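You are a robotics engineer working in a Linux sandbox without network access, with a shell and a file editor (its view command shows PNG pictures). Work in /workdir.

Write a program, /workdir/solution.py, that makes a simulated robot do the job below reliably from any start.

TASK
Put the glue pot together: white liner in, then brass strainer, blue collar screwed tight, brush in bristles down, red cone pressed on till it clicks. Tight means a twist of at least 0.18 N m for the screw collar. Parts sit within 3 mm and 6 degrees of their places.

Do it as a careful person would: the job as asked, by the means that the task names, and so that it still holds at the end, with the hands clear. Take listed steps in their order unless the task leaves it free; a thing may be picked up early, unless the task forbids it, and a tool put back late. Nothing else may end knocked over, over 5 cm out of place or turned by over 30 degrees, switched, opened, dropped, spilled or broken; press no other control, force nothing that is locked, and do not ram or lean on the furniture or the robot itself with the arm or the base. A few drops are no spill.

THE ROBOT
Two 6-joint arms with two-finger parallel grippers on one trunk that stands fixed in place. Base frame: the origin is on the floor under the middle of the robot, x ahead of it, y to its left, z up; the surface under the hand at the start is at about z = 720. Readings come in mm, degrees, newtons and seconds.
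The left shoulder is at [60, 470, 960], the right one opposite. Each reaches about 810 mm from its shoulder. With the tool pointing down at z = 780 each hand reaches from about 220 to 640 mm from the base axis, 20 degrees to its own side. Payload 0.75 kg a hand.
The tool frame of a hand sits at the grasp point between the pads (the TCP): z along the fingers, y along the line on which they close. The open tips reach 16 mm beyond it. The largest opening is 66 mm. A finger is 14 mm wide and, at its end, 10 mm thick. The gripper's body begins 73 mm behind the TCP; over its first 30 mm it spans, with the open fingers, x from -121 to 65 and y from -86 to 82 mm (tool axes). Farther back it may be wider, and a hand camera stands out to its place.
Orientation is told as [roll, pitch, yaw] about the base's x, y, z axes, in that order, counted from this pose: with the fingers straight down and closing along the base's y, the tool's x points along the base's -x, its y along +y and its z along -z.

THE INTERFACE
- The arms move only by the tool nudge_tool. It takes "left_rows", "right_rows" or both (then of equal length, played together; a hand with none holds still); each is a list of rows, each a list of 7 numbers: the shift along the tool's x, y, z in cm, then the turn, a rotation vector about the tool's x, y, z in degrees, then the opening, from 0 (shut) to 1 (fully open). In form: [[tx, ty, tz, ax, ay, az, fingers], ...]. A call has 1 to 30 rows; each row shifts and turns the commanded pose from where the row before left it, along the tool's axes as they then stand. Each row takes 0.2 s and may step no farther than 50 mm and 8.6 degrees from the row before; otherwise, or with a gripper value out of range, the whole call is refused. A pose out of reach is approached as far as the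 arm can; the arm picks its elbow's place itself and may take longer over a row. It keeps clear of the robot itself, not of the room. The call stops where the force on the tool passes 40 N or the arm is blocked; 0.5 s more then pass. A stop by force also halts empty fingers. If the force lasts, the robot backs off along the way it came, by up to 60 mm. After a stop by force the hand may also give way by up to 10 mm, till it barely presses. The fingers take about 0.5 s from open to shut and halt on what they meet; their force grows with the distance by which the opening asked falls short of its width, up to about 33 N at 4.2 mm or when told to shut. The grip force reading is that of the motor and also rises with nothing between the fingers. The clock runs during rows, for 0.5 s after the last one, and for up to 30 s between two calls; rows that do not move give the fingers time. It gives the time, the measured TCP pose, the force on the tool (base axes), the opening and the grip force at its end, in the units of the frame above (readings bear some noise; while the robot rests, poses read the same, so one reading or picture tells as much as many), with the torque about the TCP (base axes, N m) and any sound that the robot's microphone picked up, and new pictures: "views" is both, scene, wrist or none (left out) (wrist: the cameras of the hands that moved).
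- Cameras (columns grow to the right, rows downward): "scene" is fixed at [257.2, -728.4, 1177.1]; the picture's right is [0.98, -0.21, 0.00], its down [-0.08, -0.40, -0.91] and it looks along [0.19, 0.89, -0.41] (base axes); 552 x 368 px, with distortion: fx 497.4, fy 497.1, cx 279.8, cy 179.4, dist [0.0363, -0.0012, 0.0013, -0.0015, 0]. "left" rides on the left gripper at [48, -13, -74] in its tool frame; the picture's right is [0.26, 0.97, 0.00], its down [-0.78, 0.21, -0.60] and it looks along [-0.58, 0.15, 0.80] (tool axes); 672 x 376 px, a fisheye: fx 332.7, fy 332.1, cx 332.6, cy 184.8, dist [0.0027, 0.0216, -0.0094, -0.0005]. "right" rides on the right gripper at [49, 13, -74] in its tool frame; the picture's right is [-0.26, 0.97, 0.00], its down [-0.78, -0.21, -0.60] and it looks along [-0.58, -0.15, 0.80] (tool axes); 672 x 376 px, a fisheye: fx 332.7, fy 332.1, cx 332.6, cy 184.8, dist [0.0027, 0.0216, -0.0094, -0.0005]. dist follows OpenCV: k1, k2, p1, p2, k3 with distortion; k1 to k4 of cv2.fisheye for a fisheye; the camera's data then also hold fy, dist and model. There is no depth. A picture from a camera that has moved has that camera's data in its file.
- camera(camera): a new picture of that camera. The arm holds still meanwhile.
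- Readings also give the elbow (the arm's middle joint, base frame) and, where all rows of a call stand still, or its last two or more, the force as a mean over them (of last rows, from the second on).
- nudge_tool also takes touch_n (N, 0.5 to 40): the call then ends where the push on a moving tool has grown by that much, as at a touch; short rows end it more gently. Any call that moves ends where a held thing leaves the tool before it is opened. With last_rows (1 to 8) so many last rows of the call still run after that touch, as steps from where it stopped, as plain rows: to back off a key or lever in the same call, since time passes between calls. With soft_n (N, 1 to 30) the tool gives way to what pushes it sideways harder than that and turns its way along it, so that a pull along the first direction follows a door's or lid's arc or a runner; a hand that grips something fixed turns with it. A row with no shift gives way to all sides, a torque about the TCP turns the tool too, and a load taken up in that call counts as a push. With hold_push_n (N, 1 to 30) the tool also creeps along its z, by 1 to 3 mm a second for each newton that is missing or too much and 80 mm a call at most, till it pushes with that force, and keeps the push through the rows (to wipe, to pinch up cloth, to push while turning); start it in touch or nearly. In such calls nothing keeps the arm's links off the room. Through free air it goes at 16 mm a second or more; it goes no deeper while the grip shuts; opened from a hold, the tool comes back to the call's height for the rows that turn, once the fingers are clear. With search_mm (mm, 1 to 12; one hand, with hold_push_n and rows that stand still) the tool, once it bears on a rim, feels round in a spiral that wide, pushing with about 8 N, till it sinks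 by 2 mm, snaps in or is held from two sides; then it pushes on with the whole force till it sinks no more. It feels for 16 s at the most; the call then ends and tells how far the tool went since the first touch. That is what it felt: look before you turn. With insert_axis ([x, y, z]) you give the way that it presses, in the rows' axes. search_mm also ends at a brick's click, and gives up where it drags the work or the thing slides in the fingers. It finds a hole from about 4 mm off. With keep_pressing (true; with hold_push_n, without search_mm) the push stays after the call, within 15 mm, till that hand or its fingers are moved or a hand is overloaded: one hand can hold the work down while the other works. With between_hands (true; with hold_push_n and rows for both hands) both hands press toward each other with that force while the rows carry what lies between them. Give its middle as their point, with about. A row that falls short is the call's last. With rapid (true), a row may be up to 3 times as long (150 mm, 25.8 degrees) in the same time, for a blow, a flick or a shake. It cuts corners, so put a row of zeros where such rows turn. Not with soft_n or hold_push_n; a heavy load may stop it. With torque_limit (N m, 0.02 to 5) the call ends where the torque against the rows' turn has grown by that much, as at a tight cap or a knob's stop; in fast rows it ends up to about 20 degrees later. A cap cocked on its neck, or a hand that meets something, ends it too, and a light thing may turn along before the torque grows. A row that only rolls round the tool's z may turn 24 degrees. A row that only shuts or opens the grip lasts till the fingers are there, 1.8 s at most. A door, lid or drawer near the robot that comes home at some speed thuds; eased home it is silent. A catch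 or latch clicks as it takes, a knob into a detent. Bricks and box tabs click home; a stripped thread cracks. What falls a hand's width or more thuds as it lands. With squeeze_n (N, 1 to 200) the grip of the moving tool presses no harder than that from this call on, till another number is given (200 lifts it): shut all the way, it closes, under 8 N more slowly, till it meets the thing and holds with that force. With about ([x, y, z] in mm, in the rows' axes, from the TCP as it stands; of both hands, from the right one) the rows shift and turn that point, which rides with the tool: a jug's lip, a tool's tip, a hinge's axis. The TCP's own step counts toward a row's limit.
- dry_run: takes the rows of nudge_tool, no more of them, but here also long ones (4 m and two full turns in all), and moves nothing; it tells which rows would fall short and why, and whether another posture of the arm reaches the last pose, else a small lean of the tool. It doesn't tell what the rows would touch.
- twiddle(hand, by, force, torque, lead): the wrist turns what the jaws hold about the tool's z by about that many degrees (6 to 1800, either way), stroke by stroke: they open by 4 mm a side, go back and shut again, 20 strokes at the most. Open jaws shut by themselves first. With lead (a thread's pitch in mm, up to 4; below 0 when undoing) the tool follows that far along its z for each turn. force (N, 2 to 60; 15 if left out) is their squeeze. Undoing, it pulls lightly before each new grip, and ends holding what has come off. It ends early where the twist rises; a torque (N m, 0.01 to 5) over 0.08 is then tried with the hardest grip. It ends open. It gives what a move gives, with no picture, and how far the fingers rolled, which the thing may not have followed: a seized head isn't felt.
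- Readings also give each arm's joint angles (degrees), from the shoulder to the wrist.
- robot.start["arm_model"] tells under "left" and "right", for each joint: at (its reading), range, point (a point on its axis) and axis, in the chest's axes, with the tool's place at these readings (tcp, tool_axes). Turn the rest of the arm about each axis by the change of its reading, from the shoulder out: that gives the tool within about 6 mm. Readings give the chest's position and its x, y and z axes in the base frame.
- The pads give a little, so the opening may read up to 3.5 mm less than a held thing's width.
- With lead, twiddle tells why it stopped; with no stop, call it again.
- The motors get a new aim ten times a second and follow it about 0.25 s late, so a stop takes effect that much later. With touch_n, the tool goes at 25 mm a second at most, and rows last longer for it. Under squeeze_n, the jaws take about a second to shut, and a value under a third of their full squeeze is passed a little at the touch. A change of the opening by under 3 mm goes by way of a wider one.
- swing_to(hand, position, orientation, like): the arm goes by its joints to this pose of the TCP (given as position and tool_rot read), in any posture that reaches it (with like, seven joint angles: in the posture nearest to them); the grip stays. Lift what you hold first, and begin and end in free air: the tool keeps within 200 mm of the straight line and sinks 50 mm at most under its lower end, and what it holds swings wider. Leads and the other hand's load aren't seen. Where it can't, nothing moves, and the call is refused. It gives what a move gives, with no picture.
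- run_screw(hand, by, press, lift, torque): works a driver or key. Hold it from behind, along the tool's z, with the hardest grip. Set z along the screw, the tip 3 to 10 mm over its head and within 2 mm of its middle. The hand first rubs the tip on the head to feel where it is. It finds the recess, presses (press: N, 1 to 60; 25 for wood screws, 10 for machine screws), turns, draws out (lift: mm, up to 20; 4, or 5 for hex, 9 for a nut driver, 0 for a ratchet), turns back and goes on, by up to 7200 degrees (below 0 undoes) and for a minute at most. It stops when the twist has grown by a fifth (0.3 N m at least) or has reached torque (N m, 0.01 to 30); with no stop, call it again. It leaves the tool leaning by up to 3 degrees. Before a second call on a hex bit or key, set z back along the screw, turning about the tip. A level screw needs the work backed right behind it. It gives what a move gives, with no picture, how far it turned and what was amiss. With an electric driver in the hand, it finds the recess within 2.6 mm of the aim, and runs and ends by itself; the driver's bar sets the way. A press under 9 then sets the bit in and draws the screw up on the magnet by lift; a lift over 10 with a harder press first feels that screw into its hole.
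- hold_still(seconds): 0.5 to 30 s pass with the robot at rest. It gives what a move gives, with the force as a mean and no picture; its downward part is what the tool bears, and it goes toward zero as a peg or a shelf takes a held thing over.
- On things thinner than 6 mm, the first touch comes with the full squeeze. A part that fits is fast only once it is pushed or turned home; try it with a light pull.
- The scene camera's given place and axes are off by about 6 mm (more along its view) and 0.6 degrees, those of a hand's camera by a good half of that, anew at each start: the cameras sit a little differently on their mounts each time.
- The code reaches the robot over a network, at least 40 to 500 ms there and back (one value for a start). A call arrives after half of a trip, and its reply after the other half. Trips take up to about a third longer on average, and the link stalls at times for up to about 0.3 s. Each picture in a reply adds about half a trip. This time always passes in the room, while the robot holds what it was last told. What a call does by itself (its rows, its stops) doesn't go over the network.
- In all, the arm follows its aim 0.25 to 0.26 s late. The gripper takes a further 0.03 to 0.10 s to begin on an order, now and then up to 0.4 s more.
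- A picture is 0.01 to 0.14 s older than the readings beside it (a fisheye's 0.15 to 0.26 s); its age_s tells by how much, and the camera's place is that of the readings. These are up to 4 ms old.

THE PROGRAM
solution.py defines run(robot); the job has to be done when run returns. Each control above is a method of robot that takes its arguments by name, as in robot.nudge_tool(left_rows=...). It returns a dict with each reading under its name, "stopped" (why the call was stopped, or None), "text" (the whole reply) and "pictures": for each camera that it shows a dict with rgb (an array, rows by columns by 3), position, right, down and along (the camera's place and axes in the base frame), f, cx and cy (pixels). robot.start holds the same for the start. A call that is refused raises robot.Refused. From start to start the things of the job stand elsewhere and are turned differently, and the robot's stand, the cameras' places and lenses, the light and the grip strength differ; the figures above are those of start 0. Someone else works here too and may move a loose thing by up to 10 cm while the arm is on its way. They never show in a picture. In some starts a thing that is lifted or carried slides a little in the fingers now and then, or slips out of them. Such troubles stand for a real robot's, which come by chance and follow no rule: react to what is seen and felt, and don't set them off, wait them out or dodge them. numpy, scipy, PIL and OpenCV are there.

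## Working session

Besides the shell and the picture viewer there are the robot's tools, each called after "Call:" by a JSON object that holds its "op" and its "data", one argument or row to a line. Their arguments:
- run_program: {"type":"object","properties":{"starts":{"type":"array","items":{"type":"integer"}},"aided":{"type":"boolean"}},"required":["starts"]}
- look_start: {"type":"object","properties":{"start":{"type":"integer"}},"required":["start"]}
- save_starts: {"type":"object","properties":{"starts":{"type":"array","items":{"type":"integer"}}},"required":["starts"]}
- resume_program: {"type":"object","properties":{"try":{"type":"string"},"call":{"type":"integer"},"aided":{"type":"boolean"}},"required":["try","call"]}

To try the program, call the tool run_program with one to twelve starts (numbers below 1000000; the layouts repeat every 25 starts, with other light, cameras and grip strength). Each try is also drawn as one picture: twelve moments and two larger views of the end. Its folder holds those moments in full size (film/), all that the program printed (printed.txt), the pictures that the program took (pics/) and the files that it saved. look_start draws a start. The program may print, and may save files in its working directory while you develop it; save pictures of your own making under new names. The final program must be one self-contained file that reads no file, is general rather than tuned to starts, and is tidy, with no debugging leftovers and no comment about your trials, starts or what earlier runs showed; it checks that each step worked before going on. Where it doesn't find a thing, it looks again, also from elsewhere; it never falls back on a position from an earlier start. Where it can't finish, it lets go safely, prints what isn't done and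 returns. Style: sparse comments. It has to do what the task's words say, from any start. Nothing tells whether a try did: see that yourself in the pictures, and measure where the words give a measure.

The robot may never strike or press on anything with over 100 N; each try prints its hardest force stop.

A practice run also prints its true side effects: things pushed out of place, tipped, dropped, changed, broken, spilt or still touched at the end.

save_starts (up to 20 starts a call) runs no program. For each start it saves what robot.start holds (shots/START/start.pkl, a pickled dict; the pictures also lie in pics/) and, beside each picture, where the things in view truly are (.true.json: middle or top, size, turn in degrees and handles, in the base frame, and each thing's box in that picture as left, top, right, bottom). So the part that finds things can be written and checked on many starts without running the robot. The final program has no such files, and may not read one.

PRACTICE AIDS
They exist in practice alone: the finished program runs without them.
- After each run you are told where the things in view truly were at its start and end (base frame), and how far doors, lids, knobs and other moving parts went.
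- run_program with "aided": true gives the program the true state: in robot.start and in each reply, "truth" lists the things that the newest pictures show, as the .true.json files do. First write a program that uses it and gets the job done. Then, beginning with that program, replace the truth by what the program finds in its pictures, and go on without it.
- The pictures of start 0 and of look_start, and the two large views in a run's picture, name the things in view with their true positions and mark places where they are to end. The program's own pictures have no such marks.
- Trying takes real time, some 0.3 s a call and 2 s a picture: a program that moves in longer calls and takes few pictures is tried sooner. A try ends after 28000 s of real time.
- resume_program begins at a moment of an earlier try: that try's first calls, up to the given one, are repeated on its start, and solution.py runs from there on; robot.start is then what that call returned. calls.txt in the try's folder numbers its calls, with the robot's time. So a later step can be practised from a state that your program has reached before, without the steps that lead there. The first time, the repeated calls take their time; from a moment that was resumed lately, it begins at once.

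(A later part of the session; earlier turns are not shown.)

```bash
cd /workdir; awk '/STEP insert brush/{f=1} /STEP pick cone/{f=0} f' runs/029_start44/debug.txt | grep -v "^    see\|STATE" | sed 's/pot\*[^|]*|//; s/col[*?][^|]*|//' | cut -c1-210 | head -64; echo; awk '/STEP insert cone/{f=1} f' runs/029_start40/debug.txt | grep "hold_p\|seating\|STEP\|heard" | cut -c1-200
```

```text
STEP insert brush right
#164 t494.9 nudge r n30  p[485.7 -59.3 984.4] F[0.5 0.2 2.9] Tz0.02 op14.1/33.0 
#165 t495.9 nudge r n2  p[485.7 -58.8 970.5] F[1.5 1.8 2.5] Tz0.04 op14.5/32.7 
          bru*[480.8 -61.3 860.3][0.4 0.4] in[52.8 -0.3 90.8][-28.5   0.2 -49.7] pot[  0.9   4.5 140.7] T[ 4.8  2.  -1.1]t1y-81
#167 t500.8 nudge r n10  p[486.  -66.1 943.9] F[0.9 1.5 2.7] Tz0.0 op14.5/32.7 
    miss [1.6 0.8 0.3]
#168 t503.4 nudge r n10  p[484.  -64.9 945.9] F[0.5 1.4 3.4] Tz0.01 op14.5/33.5 
    miss [1.3 1.1 0.2]
#169 t505.9 nudge r n9  p[485.  -65.  944.2] F[0.9 0.1 2.7] Tz0.02 op14.5/32.8 
    miss [0.3 0.6 0.2]
          bru*[479.8 -66.2 834.6][ 0.2 -0. ] in[52.8 -0.4 91. ][-28.5   0.2 -49.7] pot[  0.   -0.4 114.9] T[ 5.   2.2 -0.3]t1y-81
    miss [0.3 1.2 0.1]
#171 t510.9 nudge r n13  p[486.2 -64.  882.1] F[1.6 2.3 2.4] Tz0.02 op14.5/33.1 
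#172 t513.4 nudge r n9  p[487.4 -67.1 862. ] F[0.6 0.3 2.3] Tz0.0 op14.5/32.9 
    miss [2.1 0.1 0.3]
#173 t515.9 nudge r n9  p[486.7 -65.5 861.9] F[1.6 1.1 3.2] Tz-0.04 op14.5/33.6 
    miss [0.8 0.1 0.2]
          bru*[481.2 -66.1 751.8][-0.1  0.2] in[52.7 -0.4 91.3][-28.5   0.3 -49.7] pot[ 1.5 -0.3 32.1] T[3.9 1.9 0.5]t1y-81
    miss [1.5 1.  0.4]
#175 t520.0 nudge r n9  p[486.4 -65.4 862.3] F[0.9 0.4 2.7] Tz-0.03 op14.5/32.8 
    miss [1.3 0.3 0.3]
#176 t522.4 nudge r n9  p[484.2 -65.3 863.4] F[0.8 1.6 2.5] Tz-0.06 op14.5/33.1 
    miss [1.2 0.9 0.2]
          bru*[478.5 -65.7 753.1][0.  0.1] in[52.7 -0.4 91.4][-28.5   0.3 -49.7] pot[-1.1  0.1 33.3] T[4.5 1.5 1.2]t1y-81
    miss [1.2 0.2 0.2]
          bru*[478.1 -65.7 752.4][0.1 0.2] in[52.7 -0.4 91.4][-28.5   0.2 -49.7] pot[-1.6  0.1 32.6] T[3.8 1.5 0.9]t1y-81
    seating brush [2.  1.7 0.3]
#179 t527.4 nudge r n2  p[483.2 -65.9 861.1] F[-3.3 -4.5  1.2] Tz-0.02 op35.5/0.1 
#180 t529.9 nudge r n9  p[480.6 -63.3 911.9] F[-0.1  1.1 -4.8] Tz0.01 op35.5/0.1 
         bru*[477.9 -65.6 751.3][-0.1 -0.1] at[-1.8  0.2 31.5] T[4.1 1.7 1. ]t0y-81
    seating brush [0.9 2.  0.1]
PLAN brush right grasp (20, None) cost 10 heading 40
STEP pick brush right
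#182 t534.0 nudge r n6  p[464.4 -78.4 913.9] F[-8.3 -6.6  0.3] Tz-0.01 op35.5/0.1 
         bru*[477.9 -65.5 751.3][-0.1 -0.2] at[-1.9  0.3 31.6] T[4.2 1.7 0.9]t0y-81
#184 t537.9 nudge r n10  p[481.8 -63.3 892.2] F[ 0.6 -0.2  3. ] Tz0.0 op35.5/0.1 
    miss [0.3 1.6 0.2]
        pot?[479.8 -65.8 719.7][ 0.1 -0.1] T[5.2 1.9 0.8]t0y-83 | bru*[477.8 -65.5 751.4][-0.1 -0.2] at[-2.   0.3 31.7] T[4.3 1.7 0.8]t0y-81
    miss [0.2 2.  0.2]
#186 t541.6 nudge r n8  p[482.5 -64.6 859.3] F[-1.1 -0.3  2.9] Tz0.0 op35.5/0.1 
         bru*[478.  -65.5 751.4][-0.2 -0.2] at[-1.8  0.4 31.7] T[4.2 1.7 0.8]t0y-81
    miss [1.1 0.2 0.5]
    miss [1.1 0.2 0.5]
#188 t544.1 nudge r n2  p[483.2 -64.2 858.9] F[0.7 1.3 7.8] Tz-0.01 op14.6/33.1 
#189 t546.0 nudge r n6  p[483.  -64.7 886.9] F[ 3.   2.  -3.9] Tz-0.02 op14.6/33.0 
        pot?[479.8 -65.9 719.7][ 0.1 -0.1] T[5.2 1.9 0.8]t0y-83 |  bru*[480.6 -65.1 779.8][-1.  -0.9] in[34.8 -0.  97.1][-18.9   0.1 -54.1] pot[ 0.8  0.8 60.1] T[4.4 2.  0.5]t1y-81
STEP insert brush right
#191 t550.6 nudge r n13  p[479.6 -65.1 964.2] F[0.2 1.3 2.8] Tz0.02 op14.6/33.1 
          bru*[475.3 -69.4 856.6][0.9 0.7] in[35.3  0.  96.9][-19.3  -0.  -53.9] pot[ -4.4  -3.6 136.9] T[4.8 1.7 0.6]t2y-81
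#193 t554.8 nudge r n9  p[485.8 -63.2 944.2] F[1.9 0.4 3.3] Tz0.03 op14.6/33.0 
    miss [3.1 1.2 0.3]
#194 t557.5 nudge r n10  p[482.2 -62.6 942.8] F[1.7 0.7 3.8] Tz0.03 op14.6/32.8 
    miss [1.1 0.1 0.2]
          bru*[478.9 -65.4 835.2][-0.1 -0. ] in[35.3 -0.  97. ][-19.3   0.  -53.9] pot[ -0.9   0.4 115.5] T[4.2 2.4 0. ]t0y-81
    miss [1.2 0.6 0.2]
#196 t562.4 nudge r n13  p[485.5 -64.1 879.7] F[1.9 1.2 2.4] Tz-0.01 op14.6/33.0 
#197 t564.9 nudge r n9  p[486.  -63.5 860.7] F[1.2 0.8 2.6] Tz0.05 op14.6/32.9 
    miss [2.5 0.7 0.6]
#198 t567.3 nudge r n9  p[483.6 -64.5 859.7] F[0.9 1.1 3.5] Tz0.02 op14.6/32.9 
    miss [1.8 0.3 0.4]
#199 t569.8 nudge r n9  p[485.2 -63.4 860.5] F[1.6 1.5 2.8] Tz0.05 op14.6/32.8 
    miss [1.1 0.5 0.3]
#200 t572.2 nudge r n9  p[483.9 -63.6 859.5] F[1.4 1.3 2.8] Tz0.04 op14.6/32.5 
    miss [1.  0.5 0.2]

STEP insert cone right
#188 t523.2 nudge r n11 hold_p=5 p[439.6 -26.5 845.8] F[ 0.2 -1.   7.5] Tz0.05 op40.9/26.8 
    seating cone [0.3 2.4 2.4]
    seating cone [1.  0.6 0.2]
STEP push_home cone
    seating cone [1.  0.6 0.2]
#199 t549.3 nudge r n16 hold_p=16 p[440.3 -24.9 895. ] F[ 2.6 -0.2 19.1] Tz-0.01 op10.5/0.9 ['heard: snap']
    seating cone [4.  2.1 0.2]
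STEP push_home cone
    seating cone [4.  2.1 0.2]
#207 t568.0 nudge r n16 hold_p=20 p[441.8 -23.6 895.5] F[ 0.3 -2.7 22.3] Tz0.06 op10.4/0.0 
    seating cone [-0.2  0.7  0.3]
```

```bash
cd /workdir && wc -l src/*.py && cat build.sh && cat src/e_rig.py
```

```text
  303 src/a_geo.py
  331 src/b_see.py
   59 src/c_arm.py
  304 src/d_world.py
  190 src/e_rig.py
  153 src/f_plan.py
  454 src/g_job.py
 1794 total
#!/bin/bash
cd /workdir
cat src/[a-y]_*.py > solution.py
for f in "$@"; do cat dev/$f.py >> solution.py; done
python -m py_compile solution.py
def leaning(heading, tilt):
    """Tool axes with the fingers down, leant by tilt towards the heading."""
    return rot([0, 0, heading]) @ rot([0, -tilt, 0]) @ DOWN


def eased(count):
    return (1 - np.cos(np.pi * np.arange(1, count + 1) / count)) / 2


class Rig:
    """Moves the hands by their true poses and keeps the world up to date."""
    REACH = 592

    def __init__(self, robot):
        self.robot = robot
        self.arms = {hand: Arm(hand, robot.start) for hand in HANDS}
        self.world = World(self.arms, robot.start)
        self.latched = False

    def read(self, reply):
        for hand, arm in self.arms.items():
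            position, frame = arm.position, arm.frame
            arm.read(reply)
            self.world.moved(hand, np.linalg.norm(np.r_[arm.position - position, 3 * rotvec(frame.T @ arm.frame)]))
        for word in re.findall(r"\w+", " ".join(re.findall(r"heard:(.*)", reply["text"]))):
            self.latched = word in ("snap", "click") or (self.latched and word != "pop")

    def pictures(self, *cameras):
        hands = [hand for hand in HANDS if hand in cameras]
        views = "wrist" if "scene" not in cameras else "both" if hands else "scene"
        rows = {hand + "_rows": self.arms[hand].rest(1) for hand in hands or HANDS}
        reply = self.robot.nudge_tool(views=views, **rows)
        self.read(reply)
        return [View(camera, reply["pictures"][camera]) for camera in cameras]

    def look(self, *cameras, wanted=()):
        views = self.pictures(*cameras)
        self.world.absorb(views, wanted)
        return views

    def play(self, hand, rows, **options):
        """Plays the rows, and returns why they were cut short, if they were."""
        for first in range(0, len(rows), 30):
            reply = self.robot.nudge_tool(**{hand + "_rows": rows[first:first + 30]}, **options)
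            self.read(reply)
            if reply["stopped"] or "out of reach" in reply["text"]:
                self.arms[hand].resume()
                return reply["stopped"] or "out of reach"
        return None

    def follow(self, hand, path):
        arm = self.arms[hand]
        stop = self.play(hand, arm.follow(path) + arm.rest(1))
        if stop:
            raise Trouble(stop)

    def grip(self, hand, opening):
        arm = self.arms[hand]
        arm.grip = float(np.clip(opening / 66, 0, 1))
        self.play(hand, arm.rest(2))

    def line(self, hand, start, end, pace, q):
        """Joint angles along the straight way between two poses."""
        shift, turn = end[0] - start[0], rotvec(end[1] @ start[1].T)
        path = []
        for share in eased(1 + int(1.5 * np.linalg.norm(np.r_[shift, 5 * turn]) / pace)):
            frame = rot(share * turn) @ start[1]
            q = self.world.joints_for(hand, self.within_reach(hand, start[0] + share * shift, frame), frame, q)
            path.append(q)
        return path

    def within_reach(self, hand, position, frame):
        chain = self.arms[hand].chain
        out = position + frame @ chain.wrist - chain.shoulder
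        excess = np.hypot(*out[:2]) - np.sqrt(max((self.REACH + 8) ** 2 - out[2] ** 2, 0))
        return position - max(excess, 0) * unit(out * [1, 1, 0])

    def shift(self, hand, position, frame, pace=8):
        self.follow(hand, self.line(hand, self.world.pose(hand)[:2], (position, frame), pace, self.arms[hand].q))

    def rise(self, hand, height):
        position, frame, _ = self.world.pose(hand)
        self.shift(hand, position + height * UP, frame, 12)

    def hop(self, hand, position, frame):
        """Comes down on the pose from above, each joint from the same side every time, so that its play is taken up."""
        world, q = self.world, self.arms[hand].q
        end = world.joints_for(hand, position, frame, q)
        descent = end - world.joints_for(hand, self.within_reach(hand, position + 18 * UP, frame), frame, end)
        top = end - np.where(descent < -0.1, -1, 1) * np.maximum(np.abs(descent), 0.45)
        count = 3 + int(np.abs(top - q).max() / 3)
        self.follow(hand, [*(q + eased(count)[:, None] * (top - q)), *(top + eased(4)[:, None] * (end - top))])

    def press(self, hand, force, way, **options):
        """Pushes straight down, for long enough to go this far."""
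        arm, down = self.arms[hand], [float(v) for v in -self.world.pose(hand)[1][2]]
        self.play(hand, arm.rest(min(30, 6 + int(way / 3))), hold_push_n=force, insert_axis=down, **options)
        arm.resume()

    def roll(self, hand, turn, pace, **options):
        """Turns the tool about its own axis, and tells whether the torque has stopped it."""
        arm, count = self.arms[hand], int(np.ceil(abs(turn) / pace))
        stop = self.play(hand, [[0, 0, 0, 0, 0, float(turn / count), arm.grip]] * count, **options)
        arm.resume()
        if stop and "torque" not in stop:
            raise Trouble(stop)
        return bool(stop)

    def outline(self, hand):
        """Points on the hand and on what it holds, in the tool frame."""
        points = hand_points(max(self.arms[hand].opening, 66 * self.arms[hand].grip))
        for name in self.world.carried_by(hand):
            node = self.world.nodes[name]
            points = np.vstack([points, SHAPES[name].hull @ node.frame.T + node.base])
        return points

    def obstacles(self, spared=()):
        world = self.world
        return [(SHAPES[name], *world.pose(name)[:2]) for name in world.things()
                if name not in spared and world.carrier(name) not in HANDS]

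    @staticmethod
    def clearance(points, obstacles, gap=60.0):
        for shape, base, frame in obstacles:
            near = points[np.abs(points - base).max(1) < 180]
            if len(near):
                gap = min(gap, shape.distance((near - base) @ frame).min())
        return gap

    def headroom(self, points):
        """The gap to the table and to the machine, which grows taller towards its back."""
        height, chart = points[:, 2] - self.world.pose("table")[0][2], self.world.chart
        margin = chart.margin(points, machine=True) if chart else np.zeros(len(points))
        return min(4 * height.min() + 2, np.maximum(margin, height - 120 - np.clip(-60 - margin, 0, 60)).min())

    def withdraw(self, hand):
        """Lifts the hand till it is free to move sideways and to shut its fingers."""
        for _ in range(3):
            position, frame, _ = self.world.pose(hand)
            points, obstacles = np.vstack([self.outline(hand), hand_points(0)]) @ frame.T + position, self.obstacles()
            height = next((h for h in range(0, 100, 5) if self.clearance(points + h * UP, obstacles) > 10), 100)
            if not height:
                return
            self.rise(hand, height + 8)

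    def travel(self, hand, position, frame):
        """Goes up, across and down to the pose, no higher than it takes to stay clear of everything."""
        world, arm = self.world, self.arms[hand]
        start, points, obstacles = world.pose(hand)[:2], self.outline(hand), self.obstacles()
        origin, axes = world.pose(other(hand))[:2]
        neighbour = cKDTree(self.outline(other(hand)) @ axes.T + origin)

        def gap(q):
            at, axes, _ = arm.chain.forward(q + world.offsets(hand))
            placed = points @ axes.T + at
            return min(self.clearance(placed, obstacles), self.headroom(placed),
                       neighbour.query(placed[::5], distance_upper_bound=100)[0].min() - 15)

        best, margin = None, -np.inf
        for level in min(start[0][2], position[2]) + np.arange(0, 260, 20):
            above, beyond = ((np.r_[p[:2], max(p[2], level)], f) for p, f in (start, (position, frame)))
            rise = self.line(hand, start, above, 25, arm.q) if level > start[0][2] else [arm.q]
            top = world.joints_for(hand, self.within_reach(hand, *beyond), frame)
            sink = self.line(hand, beyond, (position, frame), 25, top) if level > position[2] else []
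            count = 2 + int(np.abs((top - rise[-1]) * [1, 1, 1, 0.6, 0.6, 0.3]).max() / 2.5)
            across = list(rise[-1] + eased(count)[:, None] * (top - rise[-1]))
            least = min(map(gap, across[::2] + [top]))
            if least > margin + 1:
                best, margin = rise + across + sink, least
            if margin > (40 if world.carried_by(hand) else 25):
                break
        if margin < 5:
            raise Trouble(f"there is no free way for the {hand} hand")
        self.follow(hand, best)

    def strain(self, hand, position, frame, rise, leeway=0):
        """How awkward a pose is that has to be left straight upwards; infinite if it is impossible."""
        chain = self.arms[hand].chain
        stretch = max(chain.stretch(position + height * UP, frame) for height in (0, rise))
        if stretch > self.REACH + leeway:
            return np.inf
        low, high = (chain.posture(position + height * UP, frame) for height in (0, rise))
        room = min(np.min([q - chain.limits[:, 0], chain.limits[:, 1] - q]) for q in (low, high))
        bend = min(abs(low[4]), abs(high[4]))
        if room < 2.5 or bend < 14 - leeway or low[4] * high[4] < 0 or np.abs(low - high).max() > 50:
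            return np.inf
        return (0.25 * max(stretch - 550, 0) + 0.5 * max(28 - bend, 0) + 4 * max(8 - room, 0)
                + 0.08 * abs(low[3]) + 0.03 * abs(low[5]))
```

```bash
cd /workdir && cat src/g_job.py
```

```text
class Job:
    """The steps of the job. Each reads from the world's state what is to be done, so any can be tried again."""

    def __init__(self, robot):
        self.rig = Rig(robot)
        self.world, self.planner = self.rig.world, Planner(self.rig)
        self.start = {camera: View(camera, picture) for camera, picture in robot.start["pictures"].items()}
        self.turned, self.resists = 0.0, False
        self.lost, self.tries = None, 0

    def survey(self):
        """Finds the things, the table, and each hand's camera against its fingers."""
        rig, world, scene = self.rig, self.world, self.start["scene"]
        world.absorb([scene, *(self.start[hand] for hand in HANDS)])
        charted = [scene]
        for hand, arm in rig.arms.items():
            views, openings = [self.start[hand]], [arm.opening]
            for opening, (x, y, z), heading, tilt in ((53, (330, 300, 1050), 0, -35), (38, (370, 200, 990), -40, 0)):
                arm.grip = opening / 66
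                rig.travel(hand, np.array([x, y * arm.side, z]), leaning(heading * arm.side, tilt))
                views += rig.pictures(hand)
                openings.append(arm.opening)
            world.see_fingers(hand, [copy(view) for view in views], openings)
            world.absorb(views[1:], SHAPES)
            arm.grip = 1.0
            self.stand_by(hand)
            charted += views[1:] + rig.look(hand, wanted=SHAPES)
        if "pot" not in world.nodes:
            self.find("pot")
        scene.eye, scene.axes, _ = world.pose("scene camera")
        world.chart = Chart(world.pose("table")[0][2])
        world.chart.add(charted, rig.obstacles())

    def stand_by(self, hand):
        """Takes the hand out of the way, with its camera on the pot."""
        side = self.rig.arms[hand].side
        pot = self.world.pose("pot")[0] if "pot" in self.world.nodes else np.array([450, 0, TABLE])
        position = np.array([360, side * max(370, side * pot[1] + 300), 990])
        towards = pot + 50 * UP - position
        tilt = np.clip(np.arctan2(np.hypot(*towards[:2]) + 60, 60 - towards[2]) / RAD - 38, 0, 25)
        if np.linalg.norm(self.world.pose(hand)[0] - position) > 40:
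            self.rig.travel(hand, position, leaning(bearing(towards), tilt))

    def spot(self, name, *cameras):
        """Looks for a thing on the table and then on the pot, and for any part that it may have knocked over."""
        world, views = self.world, self.rig.look(*cameras, wanted=[name])
        for part in ORDER:
            if part != name and world.carrier(part) == "table" and not world.shows(part):
                world.seek(views, part)
        if name == "pot" or world.shows(name):
            return world.shows(name)
        for height, view in product(np.arange(PARTS[name].seat, PARTS[name].mouth + 10, 12), views):
            world.put(name, "pot", height * UP, np.eye(3), [2, 2, 5, 3, 3, 0.1])
            world.aim_view(view)
            sighting = world.track(view, name)
            if sighting.sure() and sighting.colour > 0.5:
                world.accept(sighting, world.measure(sighting))
            if world.shows(name):
                return True
        world.forget(name)
        return False

    def overlook(self, place):
        """Takes a hand's camera over a place on the table, and returns that hand."""
        rig, world = self.rig, self.world
        hand = min(HANDS, key=lambda hand: (world.carried_by(hand), -rig.arms[hand].side * place[1]))
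        frame = leaning(bearing(place - rig.arms[hand].chain.shoulder), 0)
        self.stand_by(other(hand))
        rig.travel(hand, rig.within_reach(hand, place + frame @ [90, 0, -230], frame), frame)
        return hand

    def find(self, name):
        """Looks for a thing from where the hands are, and then over one patch of the table after another."""
        self.lost = None
        self.world.upset |= {name} - {"pot"}
        if self.spot(name, *HANDS, "scene"):
            return
        last = min((arm.position for arm in self.rig.arms.values()), key=lambda position: position[2])
        for patch in sorted(PATCHES, key=lambda patch: np.linalg.norm(patch - last)):
            with suppress(Trouble):
                if self.spot(name, self.overlook(patch), "scene"):
                    return
        raise GiveUp(f"the {name} is nowhere to be seen")

    def reconsider(self, place):
        """Looks at the surroundings of a place where no way was found, each time from another side."""
        hand = self.overlook(place + rot([0, 0, 140 * self.tries]) @ [40, 0, 0])
        self.world.chart.add(self.rig.look(hand, wanted=self.world.carried_by("table")), self.rig.obstacles())

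    def expect(self, name, place, *cameras):
        """Makes sure that a thing is still about where it was."""
        rig, world = self.rig, self.world
        rig.look(*cameras, wanted=[name])
        if not world.shows(cameras[0]):
            world.unsettle()
        if not (world.shows(name) and world.shows(cameras[0])):
            rig.look(*HANDS, "scene", wanted=[name])
        if not world.shows(name):
            self.lost = name
            raise Trouble(f"the {name} does not show")
        if np.linalg.norm(world.pose(name)[0] - place) > 15:
            raise Trouble(f"the {name} has moved")

    def has_slipped(self, name):
        return self.rig.arms[self.world.carrier(name)].opening < 0.5 * PARTS[name].width

    def check_hold(self, name):
        if self.has_slipped(name):
            raise Trouble(f"the {name} has slipped out")

    def recover(self):
        """Gets the hands free after a step has failed, and lets what has fallen come to rest."""
        rig, world = self.rig, self.world
        for hand, arm in rig.arms.items():
            for name in filter(self.has_slipped, world.carried_by(hand)):
                world.forget(name)
                arm.grip = 1.0
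                rig.play(hand, arm.rest(25))
            rig.withdraw(hand)

    def miss(self, hand, pose, point):
        """How far a point of the tool is off its goal, across and in height, and how far the tool leans."""
        (position, frame), (at, axes, _) = pose, self.world.pose(hand)
        miss = position + frame @ point - at - axes @ point
        return np.array([np.hypot(*miss[:2]), abs(miss[2]), np.hypot(*rotvec(frame @ axes.T)[:2])])

    def settle(self, hand, goal, point, tolerance, look):
        """Corrects the hand until this point of the tool is over its goal, and about as high."""
        for attempt in range(8):
            allowed = (tolerance + 0.2 * attempt) * np.array([1, 3, 0.8])
            self.rig.hop(hand, *goal())
            miss = self.miss(hand, goal(), point)
            if attempt and miss[1] > 10:
                raise Trouble(f"something is in the way of the {hand} hand")
            if (miss < allowed).all():
                look()
                if (self.miss(hand, goal(), point) < allowed + [0.3, 1, 0.2]).all():
                    return
        raise Trouble(f"the {hand} hand does not settle")

    def seize(self, name, hand, held, near):
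        """Comes down on the thing from above and shuts the fingers on it."""
        rig, world = self.rig, self.world
        base = world.pose(name)[0]

        def goal(height):
            foot, axes, _ = world.pose(name)
            return holding_pose(held, foot + height * UP, axes[:, 2], near)

        def look():
            self.expect(name, base, hand)

        self.stand_by(other(hand))
        top = max((SHAPES[part].hull @ world.pose(part)[1][2]).max() + world.pose(part)[0][2]
                  for part in [name, *world.carried_by(name)])
        above = top + 18 - goal(0)[0][2] - near[2] @ GRIP
        rig.arms[hand].grip = wide_open(name) / 66
        position, axes = goal(above + 20)
        rig.travel(hand, rig.within_reach(hand, position - 70 * axes[:, 2] * [1, 1, 0], axes), axes)
        look()
        self.settle(hand, lambda: goal(above), GRIP, 1.5, look)
        rig.shift(hand, *goal(0))
        look()
        if max(self.miss(hand, goal(0), GRIP)[:2]) > 4:
            rig.shift(hand, *goal(0))
        if max(self.miss(hand, goal(0), GRIP)[:2]) > 6:
            raise Trouble(f"the fingers do not get round the {name}")
        rig.grip(hand, 0)
        if not 0.6 * PARTS[name].width < rig.arms[hand].opening < PARTS[name].width + 9:
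            rig.grip(hand, wide_open(name))
            raise Trouble(f"the fingers have missed the {name}")

    def pick(self, name, hand, held, near):
        self.seize(name, hand, held, near)
        self.world.hand_over(name, hand, [1.5, 1, 1.5, 1.5, 2, 1.5])
        self.rig.rise(hand, 25)
        self.rig.look(hand)

    def let_go(self, name, hand):
        self.rig.grip(hand, wide_open(name))
        self.rig.withdraw(hand)

    def put_down(self, name, hand, pose, near):
        rig, world = self.rig, self.world

        def goal(height):
            return holding_pose(self.held(name), pose[0] + height * UP, pose[1], near)

        rig.travel(hand, *goal(30))
        rig.look(hand)
        self.check_hold(name)
        self.settle(hand, lambda: goal(5), self.held(name)[0], 3, lambda: None)
        rig.press(hand, 4, 8)
        self.check_hold(name)
        world.set_down(name, *world.pose(name)[:2], 4)
        self.let_go(name, hand)
        rig.look(hand, wanted=[name])

    def held(self, name):
        node = self.world.nodes[name]
        return node.base, node.frame[:, 2]

    def seating(self, name):
        """How far the part is above its seat and off the pot's axis, and how far it leans."""
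        base, frame, _ = self.world.relative(name, "pot")
        middle = base + 0.6 * SHAPES[name].height * frame[:, 2]
        return base[2] - PARTS[name].seat, np.hypot(*middle[:2]), angle(frame[:, 2], UP)

    def sink(self, name, hand):
        """Lets the part down into the pot, and feels its way where it is held up."""
        before, feel = np.inf, {}
        for force in (5, 6, 7, 7, 7):
            height = self.seating(name)[0]
            stuck = height > before - 3
            if height < 14 or (stuck and feel):
                return
            before, feel = height, {"search_mm": min(4 + self.tries, 8)} if stuck else {}
            self.rig.press(hand, force, height, **feel)

    def insert(self, name, hand, near):
        rig, world, part = self.rig, self.world, PARTS[name]
        place = world.pose("pot")[0]

        def goal(height):
            base, frame, _ = world.pose("pot")
            return holding_pose(self.held(name), base + height * frame[:, 2], frame[:, 2], near)

        def look():
            self.check_hold(name)
            self.expect("pot", place, hand, other(hand))
            if not world.shows(name):
                raise Trouble(f"the {name} does not show in the hand")

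        def settle(height, tolerance):
            self.settle(hand, lambda: goal(height), self.held(name)[0], tolerance, look)

        self.stand_by(other(hand))
        rig.travel(hand, *goal(part.mouth + 30))
        look()
        settle(part.mouth + 7, 2 if name == "cone" else 1.1)
        if name == "brush":
            rig.shift(hand, *goal(part.seat + 22))
            settle(part.seat + 2.5, 0.7)
        elif name == "cone":
            rig.shift(hand, *goal(part.seat + 34))
            settle(part.seat + 14, 0.9)
            rig.press(hand, 5, 16)
        else:
            self.sink(name, hand)
        look()
        height, offset, _ = self.seating(name)
        if height > 0.75 * (part.mouth - part.seat) or offset > 10:
            rig.shift(hand, *goal(part.mouth + 15))
            world.loosen(name, [2] * 6)
            raise Trouble(f"the {name} does not go in")
        loose = {"collar": THREAD, "cone": 1.5}.get(name, 0)
        world.put(name, "pot", (part.seat + loose) * UP, np.eye(3),
                  [2, 2, 1, 0.3, 0.3, 0.1] if name == "brush" else [0.8, 0.8, 1.5, 0.7, 0.7, 0.1])
        self.let_go(name, hand)

    def deliver(self, name):
        hand = self.world.carrier(name)
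        self.check_hold(name)
        cost, near = self.planner.at_pot(name, hand, self.held(name))
        if cost < np.inf:
            self.insert(name, hand, near)
        else:
            self.put_down(name, hand, *self.planner.stopover(name, hand, self.held(name)))

    def slide_pot(self):
        """Slides the pot to where a hand can stand straight over it."""
        rig, world, spared = self.rig, self.world, ["pot", *self.world.carried_by("pot")]
        name, base = "collar" if "collar" in spared else "pot", world.pose("pot")[0]
        way = self.planner.pot_place() - base
        costs = sum(self.planner.costs(name, (world.pose(name)[0] + shift, UP), spared) for shift in (0, way))
        if costs.min() == np.inf:
            raise NoWay("no hand can slide the pot", base)
        hand, held, near = self.planner.choose(name, costs, spared)
        self.seize(name, hand, held, near)
        position, axes, _ = world.pose(hand)
        try:
            rig.shift(hand, position + way, axes, 4)
        finally:
            world.set_down("pot", base + world.pose(hand)[0] - position, np.eye(3), 4)
            self.let_go(name, hand)
        self.expect("pot", base + way, hand, other(hand))

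    def hover(self, hand, point, height, frame, tolerance):
        """Brings this point of the tool onto the pot's axis, this high above the pot's foot."""
        place = self.world.pose("pot")[0]

        def goal(higher=0):
            return self.world.pose("pot")[0] + (height + higher) * UP - frame @ point, frame

        def look():
            self.expect("pot", place, hand, other(hand))

        self.stand_by(other(hand))
        self.rig.travel(hand, self.rig.within_reach(hand, *goal(15)), frame)
        self.settle(hand, goal, point, tolerance, look)
        return goal

    def stroke(self, hand, undo):
        """Turns the collar by most of a turn while pressing the pot down. Returns the twist that it then bears."""
        rig, world, arm = self.rig, self.world, self.rig.arms[hand]
        top = PARTS["collar"].seat + self.seating("collar")[0] + SHOULDER
        middle = arm.chain.senses[5] * arm.chain.posture(world.pose("pot")[0] + top * UP, DOWN)[5]
        heading = middle + (-160 if undo else 160)
        arm.grip = 1.0
        goal = self.hover(hand, np.array([0, 0, 16]), top + 7, leaning(heading, 0), 1.0)
        rig.shift(hand, *goal(-28))
        rig.grip(hand, 0)
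        before, twists = arm.q[5], [0.0]
        try:
            if abs(arm.opening - PARTS["collar"].width) > 5:
                raise Trouble("the fingers have missed the collar")
            if undo:
                rig.roll(hand, -min(self.turned + 40, 300), 8, hold_push_n=3)
            else:
                quick = np.clip(850 - self.turned, 0, 300)
                stop = quick and rig.roll(hand, quick, 10, hold_push_n=8, torque_limit=0.2)
                stop = stop or (quick < 300 and rig.roll(hand, 300 - quick, 4, hold_push_n=8, torque_limit=0.2))
                while stop and len(twists) < 16 and twists[-1] < 0.4:
                    rig.roll(hand, 1, 0.5, hold_push_n=8)
                    twists.append(arm.twist)
        finally:
            turn = arm.chain.senses[5] * (arm.q[5] - before)
            self.turned = max(0.0, self.turned + turn)
            world.nodes["collar"].base[2] -= PITCH * turn / 360
            world.loosen("collar", [0.2, 0.2, 1, 0.5, 0.5, 0])
            world.loosen("pot", [1.5, 1.5, 0, 0, 0, 0])
            self.let_go("collar", hand)
        return max(twists[-1] - 0.1, np.mean(twists[-3:]))

    def tighten(self, hand):
        """Tells whether the collar is down and tight, or else goes on with it. If it resists early, it is undone."""
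        height, _, lean = self.inspect("collar")
        if self.resists and height < 2.5 and lean < 4:
            return True
        if height > THREAD + 5:
            self.retake("collar")
        else:
            self.resists = self.stroke(hand, undo=self.resists) > 0.27
        return False

    def retake(self, name):
        self.tries += 1
        spared = ["pot", *self.world.carried_by("pot")]
        self.pick(name, *self.planner.choose(name, self.planner.costs(name), spared))

    def push_home(self, name, force):
        """Presses on the part's top with the fingertips."""
        rig, world, shape = self.rig, self.world, SHAPES[name]
        pot, top = world.pose("pot")[0], PARTS[name].seat + self.seating(name)[0] + shape.height
        poses = [(hand, leaning(bearing(pot - arm.chain.shoulder), tilt))
                 for tilt in range(0, 50, 10) for hand, arm in rig.arms.items()]
        hand, frame = min(poses, key=lambda pose: rig.strain(pose[0], pot + (top + 20) * UP, pose[1], 20)
                          + angle(pose[1][:, 2], -UP))
        rig.arms[hand].grip = (10 if name == "cone" else 2 * shape.radius - 12) / 66
        self.hover(hand, np.array([3 + 5 * (frame[2, 0] < -0.1), 0, 16]), top + 7, frame, 1.2)
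        rig.press(hand, force, 30)
        world.loosen(name, [0.5, 0.5, 3, 1, 1, 0])
        rig.rise(hand, 30)

    def inspect(self, name):
        """Looks at a part on the pot, if need be with both hands out of the way."""
        rig, world = self.rig, self.world
        rig.look(*HANDS, wanted=["pot", name])
        if not world.shows(name):
            for hand in HANDS:
                self.stand_by(hand)
            rig.look(*HANDS, "scene", wanted=["pot", name])
        if not world.shows(name):
            self.lost = name
            raise Trouble(f"the {name} does not show on the pot")
        return self.seating(name)

    def seat(self, name):
        """Checks a part on the pot, and mends what is amiss. Tells whether nothing was."""
        height, offset, lean = self.inspect(name)
        sits = abs(height) < 2.2 and offset < min(1.7 + 0.3 * self.tries, 2.6) and lean < 4
        if sits and (name != "cone" or self.rig.latched):
            return True
        if name == "brush" or (self.tries > 2 and height > 8):
            self.retake(name)
        else:
            self.tries += 1
            self.push_home(name, min(12 + 4 * self.tries, 28) if name == "cone" else 8)
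        return False

    def advance(self, name):
        """Takes the next step with a part, and tells whether it now sits as it should."""
        world = self.world
        for thing in ("pot", name):
            if thing not in world.nodes or thing == self.lost:
                self.find(thing)
        carrier = world.carrier(name)
        hand = self.planner.upright_hand(world.pose("pot")[0], 7 if carrier == "pot" else 0)
        if carrier in HANDS:
            self.deliver(name)
        elif name == "collar" and not hand:
            self.slide_pot()
        elif carrier == "table":
            self.pick(name, *self.planner.pickup(name))
        else:
            return self.tighten(hand) if name == "collar" else self.seat(name)
        return False

    def fit(self, name):
        self.tries, self.rig.latched, failure = 0, False, None
        for _ in range(30):
            try:
                if failure:
                    self.recover()
                if isinstance(failure, NoWay):
                    self.reconsider(failure.place)
                failure = None
                if self.advance(name):
                    return
            except Trouble as trouble:
                print(f"With the {name}: {trouble}.")
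                self.tries, failure = self.tries + 1, trouble
            if self.tries > 8:
                break
        raise GiveUp(f"the {name} does not get into its place")

    def leave(self, hand):
        """Puts down what the hand still holds, and takes it clear."""
        world, planner = self.world, self.planner
        self.recover()
        for name in world.carried_by(hand):
            self.put_down(name, hand, *planner.stopover(name, hand, self.held(name), onward=False))
        self.stand_by(hand)


PATCHES = np.array(list(product((370, 540), range(-400, 401, 160), [TABLE])))
ORDER = ("liner", "strainer", "collar", "brush", "cone")


def run(robot):
    job, left = Job(robot), list(ORDER)
    try:
        job.survey()
        while left:
            job.fit(left[0])
            left.pop(0)
    except (GiveUp, Trouble, robot.Refused) as reason:
        print(f"Giving up: {reason}.")
    for hand in sorted(HANDS, key=lambda hand: job.world.pose(hand)[0][2]):
        try:
            job.leave(hand)
        except (Trouble, robot.Refused) as reason:
            print(f"The {hand} hand is not clear: {reason}.")
    print("Not done: " + ", ".join(left) + "." if left else "The glue pot is put together.")
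```

```bash
cd /workdir && cat src/f_plan.py src/c_arm.py; cat dev/ed.py; cat dev/sm.py
```

```text
Part = namedtuple("Part", "hold width mouth seat")
# The height at which a part is held, its width there, and its foot's height over the pot's as it enters and sits.
PARTS = {
    "pot": Part(hold=55, width=52, mouth=0, seat=0),
    "liner": Part(hold=63, width=50.8, mouth=77, seat=16.8),
    "strainer": Part(hold=64, width=49.6, mouth=87.2, seat=26.2),
    "collar": Part(hold=18, width=59.2, mouth=95.6, seat=69.5),
    "brush": Part(hold=97, width=15.8, mouth=109.1, seat=30.6),
    "cone": Part(hold=17, width=42, mouth=144.1, seat=100.0),
}
THREAD, PITCH, SHOULDER = 6.0, 2.0, 29.7
TRUNK_FRONT = 195
GRIP = np.array([3.0, 0.0, 6.0])
# A grasp is the angle between tool and part, and a share of the part's height if it is not held at the usual one.
GRASPS = [(tilt, None) for tilt in (*range(-150, 0, 15), *range(0, 60, 5), *range(60, 160, 10))]
LYING_ROLLS = [half + lean for half in (0, 180) for lean in (-20, -10, 0, 10, 20)]
SPARE_GRASPS = list(product((*range(-130, -40, 20), *range(50, 140, 20)), (0.2, 0.4, 0.6)))


def grasp(name, tilt, share):
    """Foot and axis of a part in the frame of a tool that holds it."""
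    axis, height = -np.array([np.sin(tilt * RAD), 0, np.cos(tilt * RAD)]), SHAPES[name].height
    hold = share * height if share else min(PARTS[name].hold, height - 24 * (abs(tilt) > 110))
    return GRIP - hold * axis, axis


def wide_open(name):
    return min(66, PARTS[name].width + 20)


def holding_pose(held, base, axis, near):
    """The tool pose closest to near that brings a held part's foot to base and its axis along axis."""
    axes = turn_onto(near @ held[1], axis) @ near
    return base - axes @ held[0], axes


class Planner:
    """Chooses hands, grasps and resting places. A cost is infinite where a thing cannot be done."""

    def __init__(self, rig):
        self.rig, self.world = rig, rig.world

    def handiest(self, name, hand, held, base, axis, rise=60, spared=()):
        """The cost and the tool axes of the best way to hold the part at this pose, with leeway once it is held."""
        lies, side, leeway = abs(axis[2]) < 0.7, np.array([0.0, 1.0, 0.0]), 6 * (self.world.carrier(name) == hand)
        first = axes_along(axis, np.cross(UP, axis) if lies else side) @ axes_along(held[1], side).T
        frames = [rot(roll * axis) @ first for roll in (LYING_ROLLS if lies else range(0, 360, 10))]
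        options = [(self.rig.strain(hand, base - frame @ held[0], frame, rise, leeway) + lean / 2, frame)
                   for frame in frames if (lean := angle(frame[:, 2], -UP)) < 62 + leeway]
        points, obstacles, best = hand_points(wide_open(name)), self.rig.obstacles([name, *spared]), (np.inf, None)
        for cost, frame in sorted(options, key=lambda option: option[0]):
            if cost >= best[0]:
                break
            placed = (points - held[0]) @ frame.T + base
            gap = min(self.rig.clearance(placed, obstacles), self.rig.headroom(placed))
            free = gap > 4 - leeway / 3 and placed[:, 0].min() > TRUNK_FRONT - leeway
            cost += 0.06 * max(28 - gap, 0) ** 2 if free else np.inf
            if cost < best[0]:
                best = cost, frame
        return best

    def at_pot(self, name, hand, held):
        part, spared = PARTS[name], ["pot", *self.world.carried_by("pot")]
        if (GRIP - held[0]) @ held[1] < part.hold - 12:
            return np.inf, None
        return self.handiest(name, hand, held, self.world.pose("pot")[0] + part.seat * UP, UP,
                             part.mouth + 25 - part.seat, spared)

    def costs(self, name, pose=None, spared=(), grasps=GRASPS):
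        """The cost of each hand and grasp, with the part at this pose or else in the pot."""
        def cost(hand, held):
            return self.handiest(name, hand, held, *pose, spared=spared) if pose else self.at_pot(name, hand, held)
        table = np.array([[cost(hand, grasp(name, tilt, share))[0] + 5 * (tilt < 0) for tilt, share in grasps]
                          for hand in HANDS])
        brink = ndimage.binary_dilation(table == np.inf, np.ones((1, 3)))
        return table + (0 if pose else 10 * brink)

    def free_places(self, name):
        """Roomy places well inside the table's edges: some between the arms, and some before each."""
        obstacles, chart, found = self.rig.obstacles([name]), self.world.chart, []
        places = chart.places[(chart.margin(chart.places) > 60) & (np.abs(chart.places[:, 1]) < 420)]
        room = np.array([self.rig.clearance(place + [[0, 0, 5], [0, 0, 40]], obstacles, 70) for place in places])
        for middle, count in ((0, 5), (220, 8), (-220, 11)):
            for k in np.argsort(np.abs(places[:, 1] - middle) / 5 + places[:, 0] / 6 - room):
                if len(found) < count and all(np.linalg.norm(places[k] - place) > 60 for place in found):
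                    found.append(places[k])
        return found

    def stopovers(self, name, frames):
        """Poses on the table where the part is clear of everything else."""
        shape, obstacles = SHAPES[name], self.rig.obstacles([name])
        poses = [(shape.resting(place, frame), frame) for place in self.free_places(name) for frame in frames]
        return [(base, frame[:, 2]) for base, frame in poses
                if self.rig.clearance(shape.hull @ frame.T + base, obstacles) > 12]

    def detours(self, name):
        """Batches of stopovers, first standing and then lying, each with its grasps' costs and that of the rest."""
        final = self.costs(name)
        for frames in ([np.eye(3)], [SHAPES[name].lying(heading) for heading in range(0, 360, 30)]):
            tables = [(pose, self.costs(name, pose)) for pose in self.stopovers(name, frames)]
            yield [(pose, costs, (costs + final).min()) for pose, costs in tables]

    def choose(self, name, costs, spared=(), grasps=GRASPS):
        """The hand, the part's pose in it and the tool axes for the cheapest grasp."""
        k, j = np.unravel_index(costs.argmin(), costs.shape)
        held, (base, frame, _) = grasp(name, *grasps[j]), self.world.pose(name)
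        return HANDS[k], held, self.handiest(name, HANDS[k], held, base, frame[:, 2], spared=spared)[1]

    def pickup(self, name):
        base, frame, _ = self.world.pose(name)
        here = self.costs(name, (base, frame[:, 2]))
        if here.min() < np.inf:
            direct = here + self.costs(name)
            if direct.min() < np.inf:
                return self.choose(name, direct)
            for batch in self.detours(name):
                totals = [here + costs + rest for _, costs, rest in batch]
                if min(map(np.min, totals), default=np.inf) < np.inf:
                    return self.choose(name, min(totals, key=np.min))
        spare = self.costs(name, (base, frame[:, 2]), grasps=SPARE_GRASPS)
        if spare.min() < np.inf:
            return self.choose(name, spare, grasps=SPARE_GRASPS)
        raise NoWay(f"no hand can bring the {name} to the pot", base)

    def stopover(self, name, hand, held, onward=True):
        """Where and how to put a held part down: so that it can go on to the pot from there, or just anywhere."""
        for batch in self.detours(name):
            options = [(*self.handiest(name, hand, held, *pose), rest if onward else 0, pose)
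                       for pose, _, rest in batch]
            best = min(options, key=lambda option: option[0] + option[2], default=None)
            if best and best[0] + best[2] < np.inf:
                return best[3], best[1]
        raise Trouble(f"there is no place for the {name} on its way")

    def upright_hand(self, pot, slack=0):
        """The hand that can stand straight over a pot at this place, if any."""
        stretch, hand = min((self.rig.arms[hand].chain.stretch(pot + 128 * UP, DOWN), hand) for hand in HANDS)
        return hand if stretch < self.rig.REACH + slack else None

    def pot_place(self):
        """The nearest place with room to spare for a hand straight over it, to which the pot can be slid."""
        pot, obstacles = self.world.pose("pot")[0], self.rig.obstacles(["pot", *self.world.carried_by("pot")])
        for distance in range(10, 200, 5):
            ways = [rot([0, 0, heading])[:, 0] for heading in range(0, 360, 10)]
            options = [(min(self.rig.clearance(SHAPES["pot"].hull + pot + share * distance * way, obstacles)
                            for share in (0.3, 0.6, 1.1)), k)
                       for k, way in enumerate(ways) if self.upright_hand(pot + distance * way, -6)
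                       and self.world.chart.margin(pot + distance * way) > 45]
            if options and max(options)[0] > 8:
                return pot + distance * ways[max(options)[1]]
        raise NoWay("there is no room for the pot within reach", pot)


class Arm:
    """One arm's readings and its command, which has to lead the joints by their friction."""
    SLACK = np.array([0.12, 0.0, 0.45, 0.13, 0.22, 0.15])
    STILL = np.array([0.02, 0.05, 0.05, 0.08, 0.06, 0.3])

    def __init__(self, hand, start):
        self.hand = hand
        self.chain = Chain(start["arm_model"][hand], np.array(start["chest position"]))
        self.side = np.sign(self.chain.shoulder[1])
        self.read(start)
        self.grip = 1.0
        self.resume()

    def read(self, reply):
        self.position = np.array(reply[self.hand + "_position"], float)
        self.frame = tool_frame(reply[self.hand + "_tool_rot"])
        self.twist = float(reply[self.hand + "_wrist_torque"][2])
        self.opening = float(reply[self.hand + "_opening"])
        rough = np.array(reply[self.hand + "_joint angles"], float)[Chain.USED]
        self.q = self.chain.inverse(self.position, self.frame, rough)[0]

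    def lead(self, q, sense):
        lead = self.SLACK * sense
        lead[1] = 0.68 * abs(self.chain.weight_moments(q)[1]) * (sense[1] - 1)
        return lead

    def resume(self):
        """After a stop the command lies where the arm is, with no lead on any joint."""
        self.aim, self.sense = self.q, np.eye(6)[1]

    def follow(self, path):
        """Rows that bring the joints along the path. A lag that the lead leaves is kept."""
        rows, last, rest = [], self.q, self.aim - self.q - self.lead(self.q, self.sense)
        for q in path:
            moving = np.abs(q - last) > self.STILL
            sense = np.where(moving, np.sign(q - last), self.sense)
            if not rows and (sense != self.sense).any():
                rows += self.rows_to(last + self.lead(last, sense) + rest)
            self.sense, last = sense, np.where(moving, q, last)
            if moving.any():
                rows += self.rows_to(last + self.lead(last, sense) + rest)
        return rows

    def rows_to(self, aim):
        position, frame, _ = self.chain.forward(self.aim)
        end, turn, _ = self.chain.forward(aim)
        count = 1 + int(max(np.linalg.norm(end - position) / 40, np.linalg.norm(rotvec(frame.T @ turn)) / 7.5))
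        rows = []
        for q in np.linspace(self.aim, aim, count + 1)[1:]:
            end, turn, _ = self.chain.forward(q)
            rows.append([*map(float, np.r_[(end - position) @ frame / 10, rotvec(frame.T @ turn)]), self.grip])
            position, frame = end, turn
        self.aim = aim
        return rows

    def rest(self, count):
        return [[0.0] * 6 + [self.grip]] * count


def sub(path,a,b):
    path='/workdir/src/'+path
    s=open(path).read(); assert s.count(a)==1,(path,a,s.count(a)); open(path,'w').write(s.replace(a,b))
def between(path,a,b,new):
    path='/workdir/src/'+path
    s=open(path).read(); assert s.count(a)==1,(path,a,s.count(a)); i=s.index(a); j=s.index(b,i+1) if b else len(s)
    open(path,'w').write(s[:i]+new+s[j:])
# sm.py BATCH: one line for each run of a batch
import sys,glob,re,pickle
import numpy as np
N={'liner':772,'strainer':781,'screw collar':810,'pot brush':809,'cone cap':849}
for d in sorted(glob.glob(f'/workdir/runs/{sys.argv[1]}_*'),key=lambda d:int(d.split('start')[1])):
    t=open(d+'/debug.txt').read();L=pickle.load(open(d+'/log.pkl','rb'));last={};pot=None
    for _,_,r in L:
        tr={x['name']:x for x in r.get('truth') or []}
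        pot=tr.get('glue pot',pot)
        for n in N:
            if n in tr and pot:last[n]=(round(np.hypot(*np.subtract(tr[n]['centre'],pot['centre'])[:2])),round(tr[n]['centre'][2]-N[n]),tr[n]['tilt'])
    steps=[' '.join(s.split()[:2]) for s in re.findall(r'STEP (.*)',t)]
    odd=[s for s in steps if s.split()[0] in('find','put_down','slide_pot','push_home')]+[f'{s}x{steps.count(s)}' for s in set(steps) if s.split()[0] in('pick','insert') and steps.count(s)>1]
    tz=[float(x) for x in re.findall(r'hold_p=8 p.*?Tz(\S+)',t)]
    F=max(np.linalg.norm(r[h+'_wrist_force']) for _,_,r in L for h in('left','right'))
    print(d.split('/')[-1][4:],len(L),'strokes',sum(s.startswith('stroke') for s in steps),'Tz',tz[-3:],'F',round(F),'search',t.count('search='),'uns',t.count('UNSETTLE'),'heard',re.findall(r'heard: (\w+)',t),'off',{k[:9]:v for k,v in last.items() if v[0]>1 or abs(v[1])>1 or v[2]>1},odd)
```

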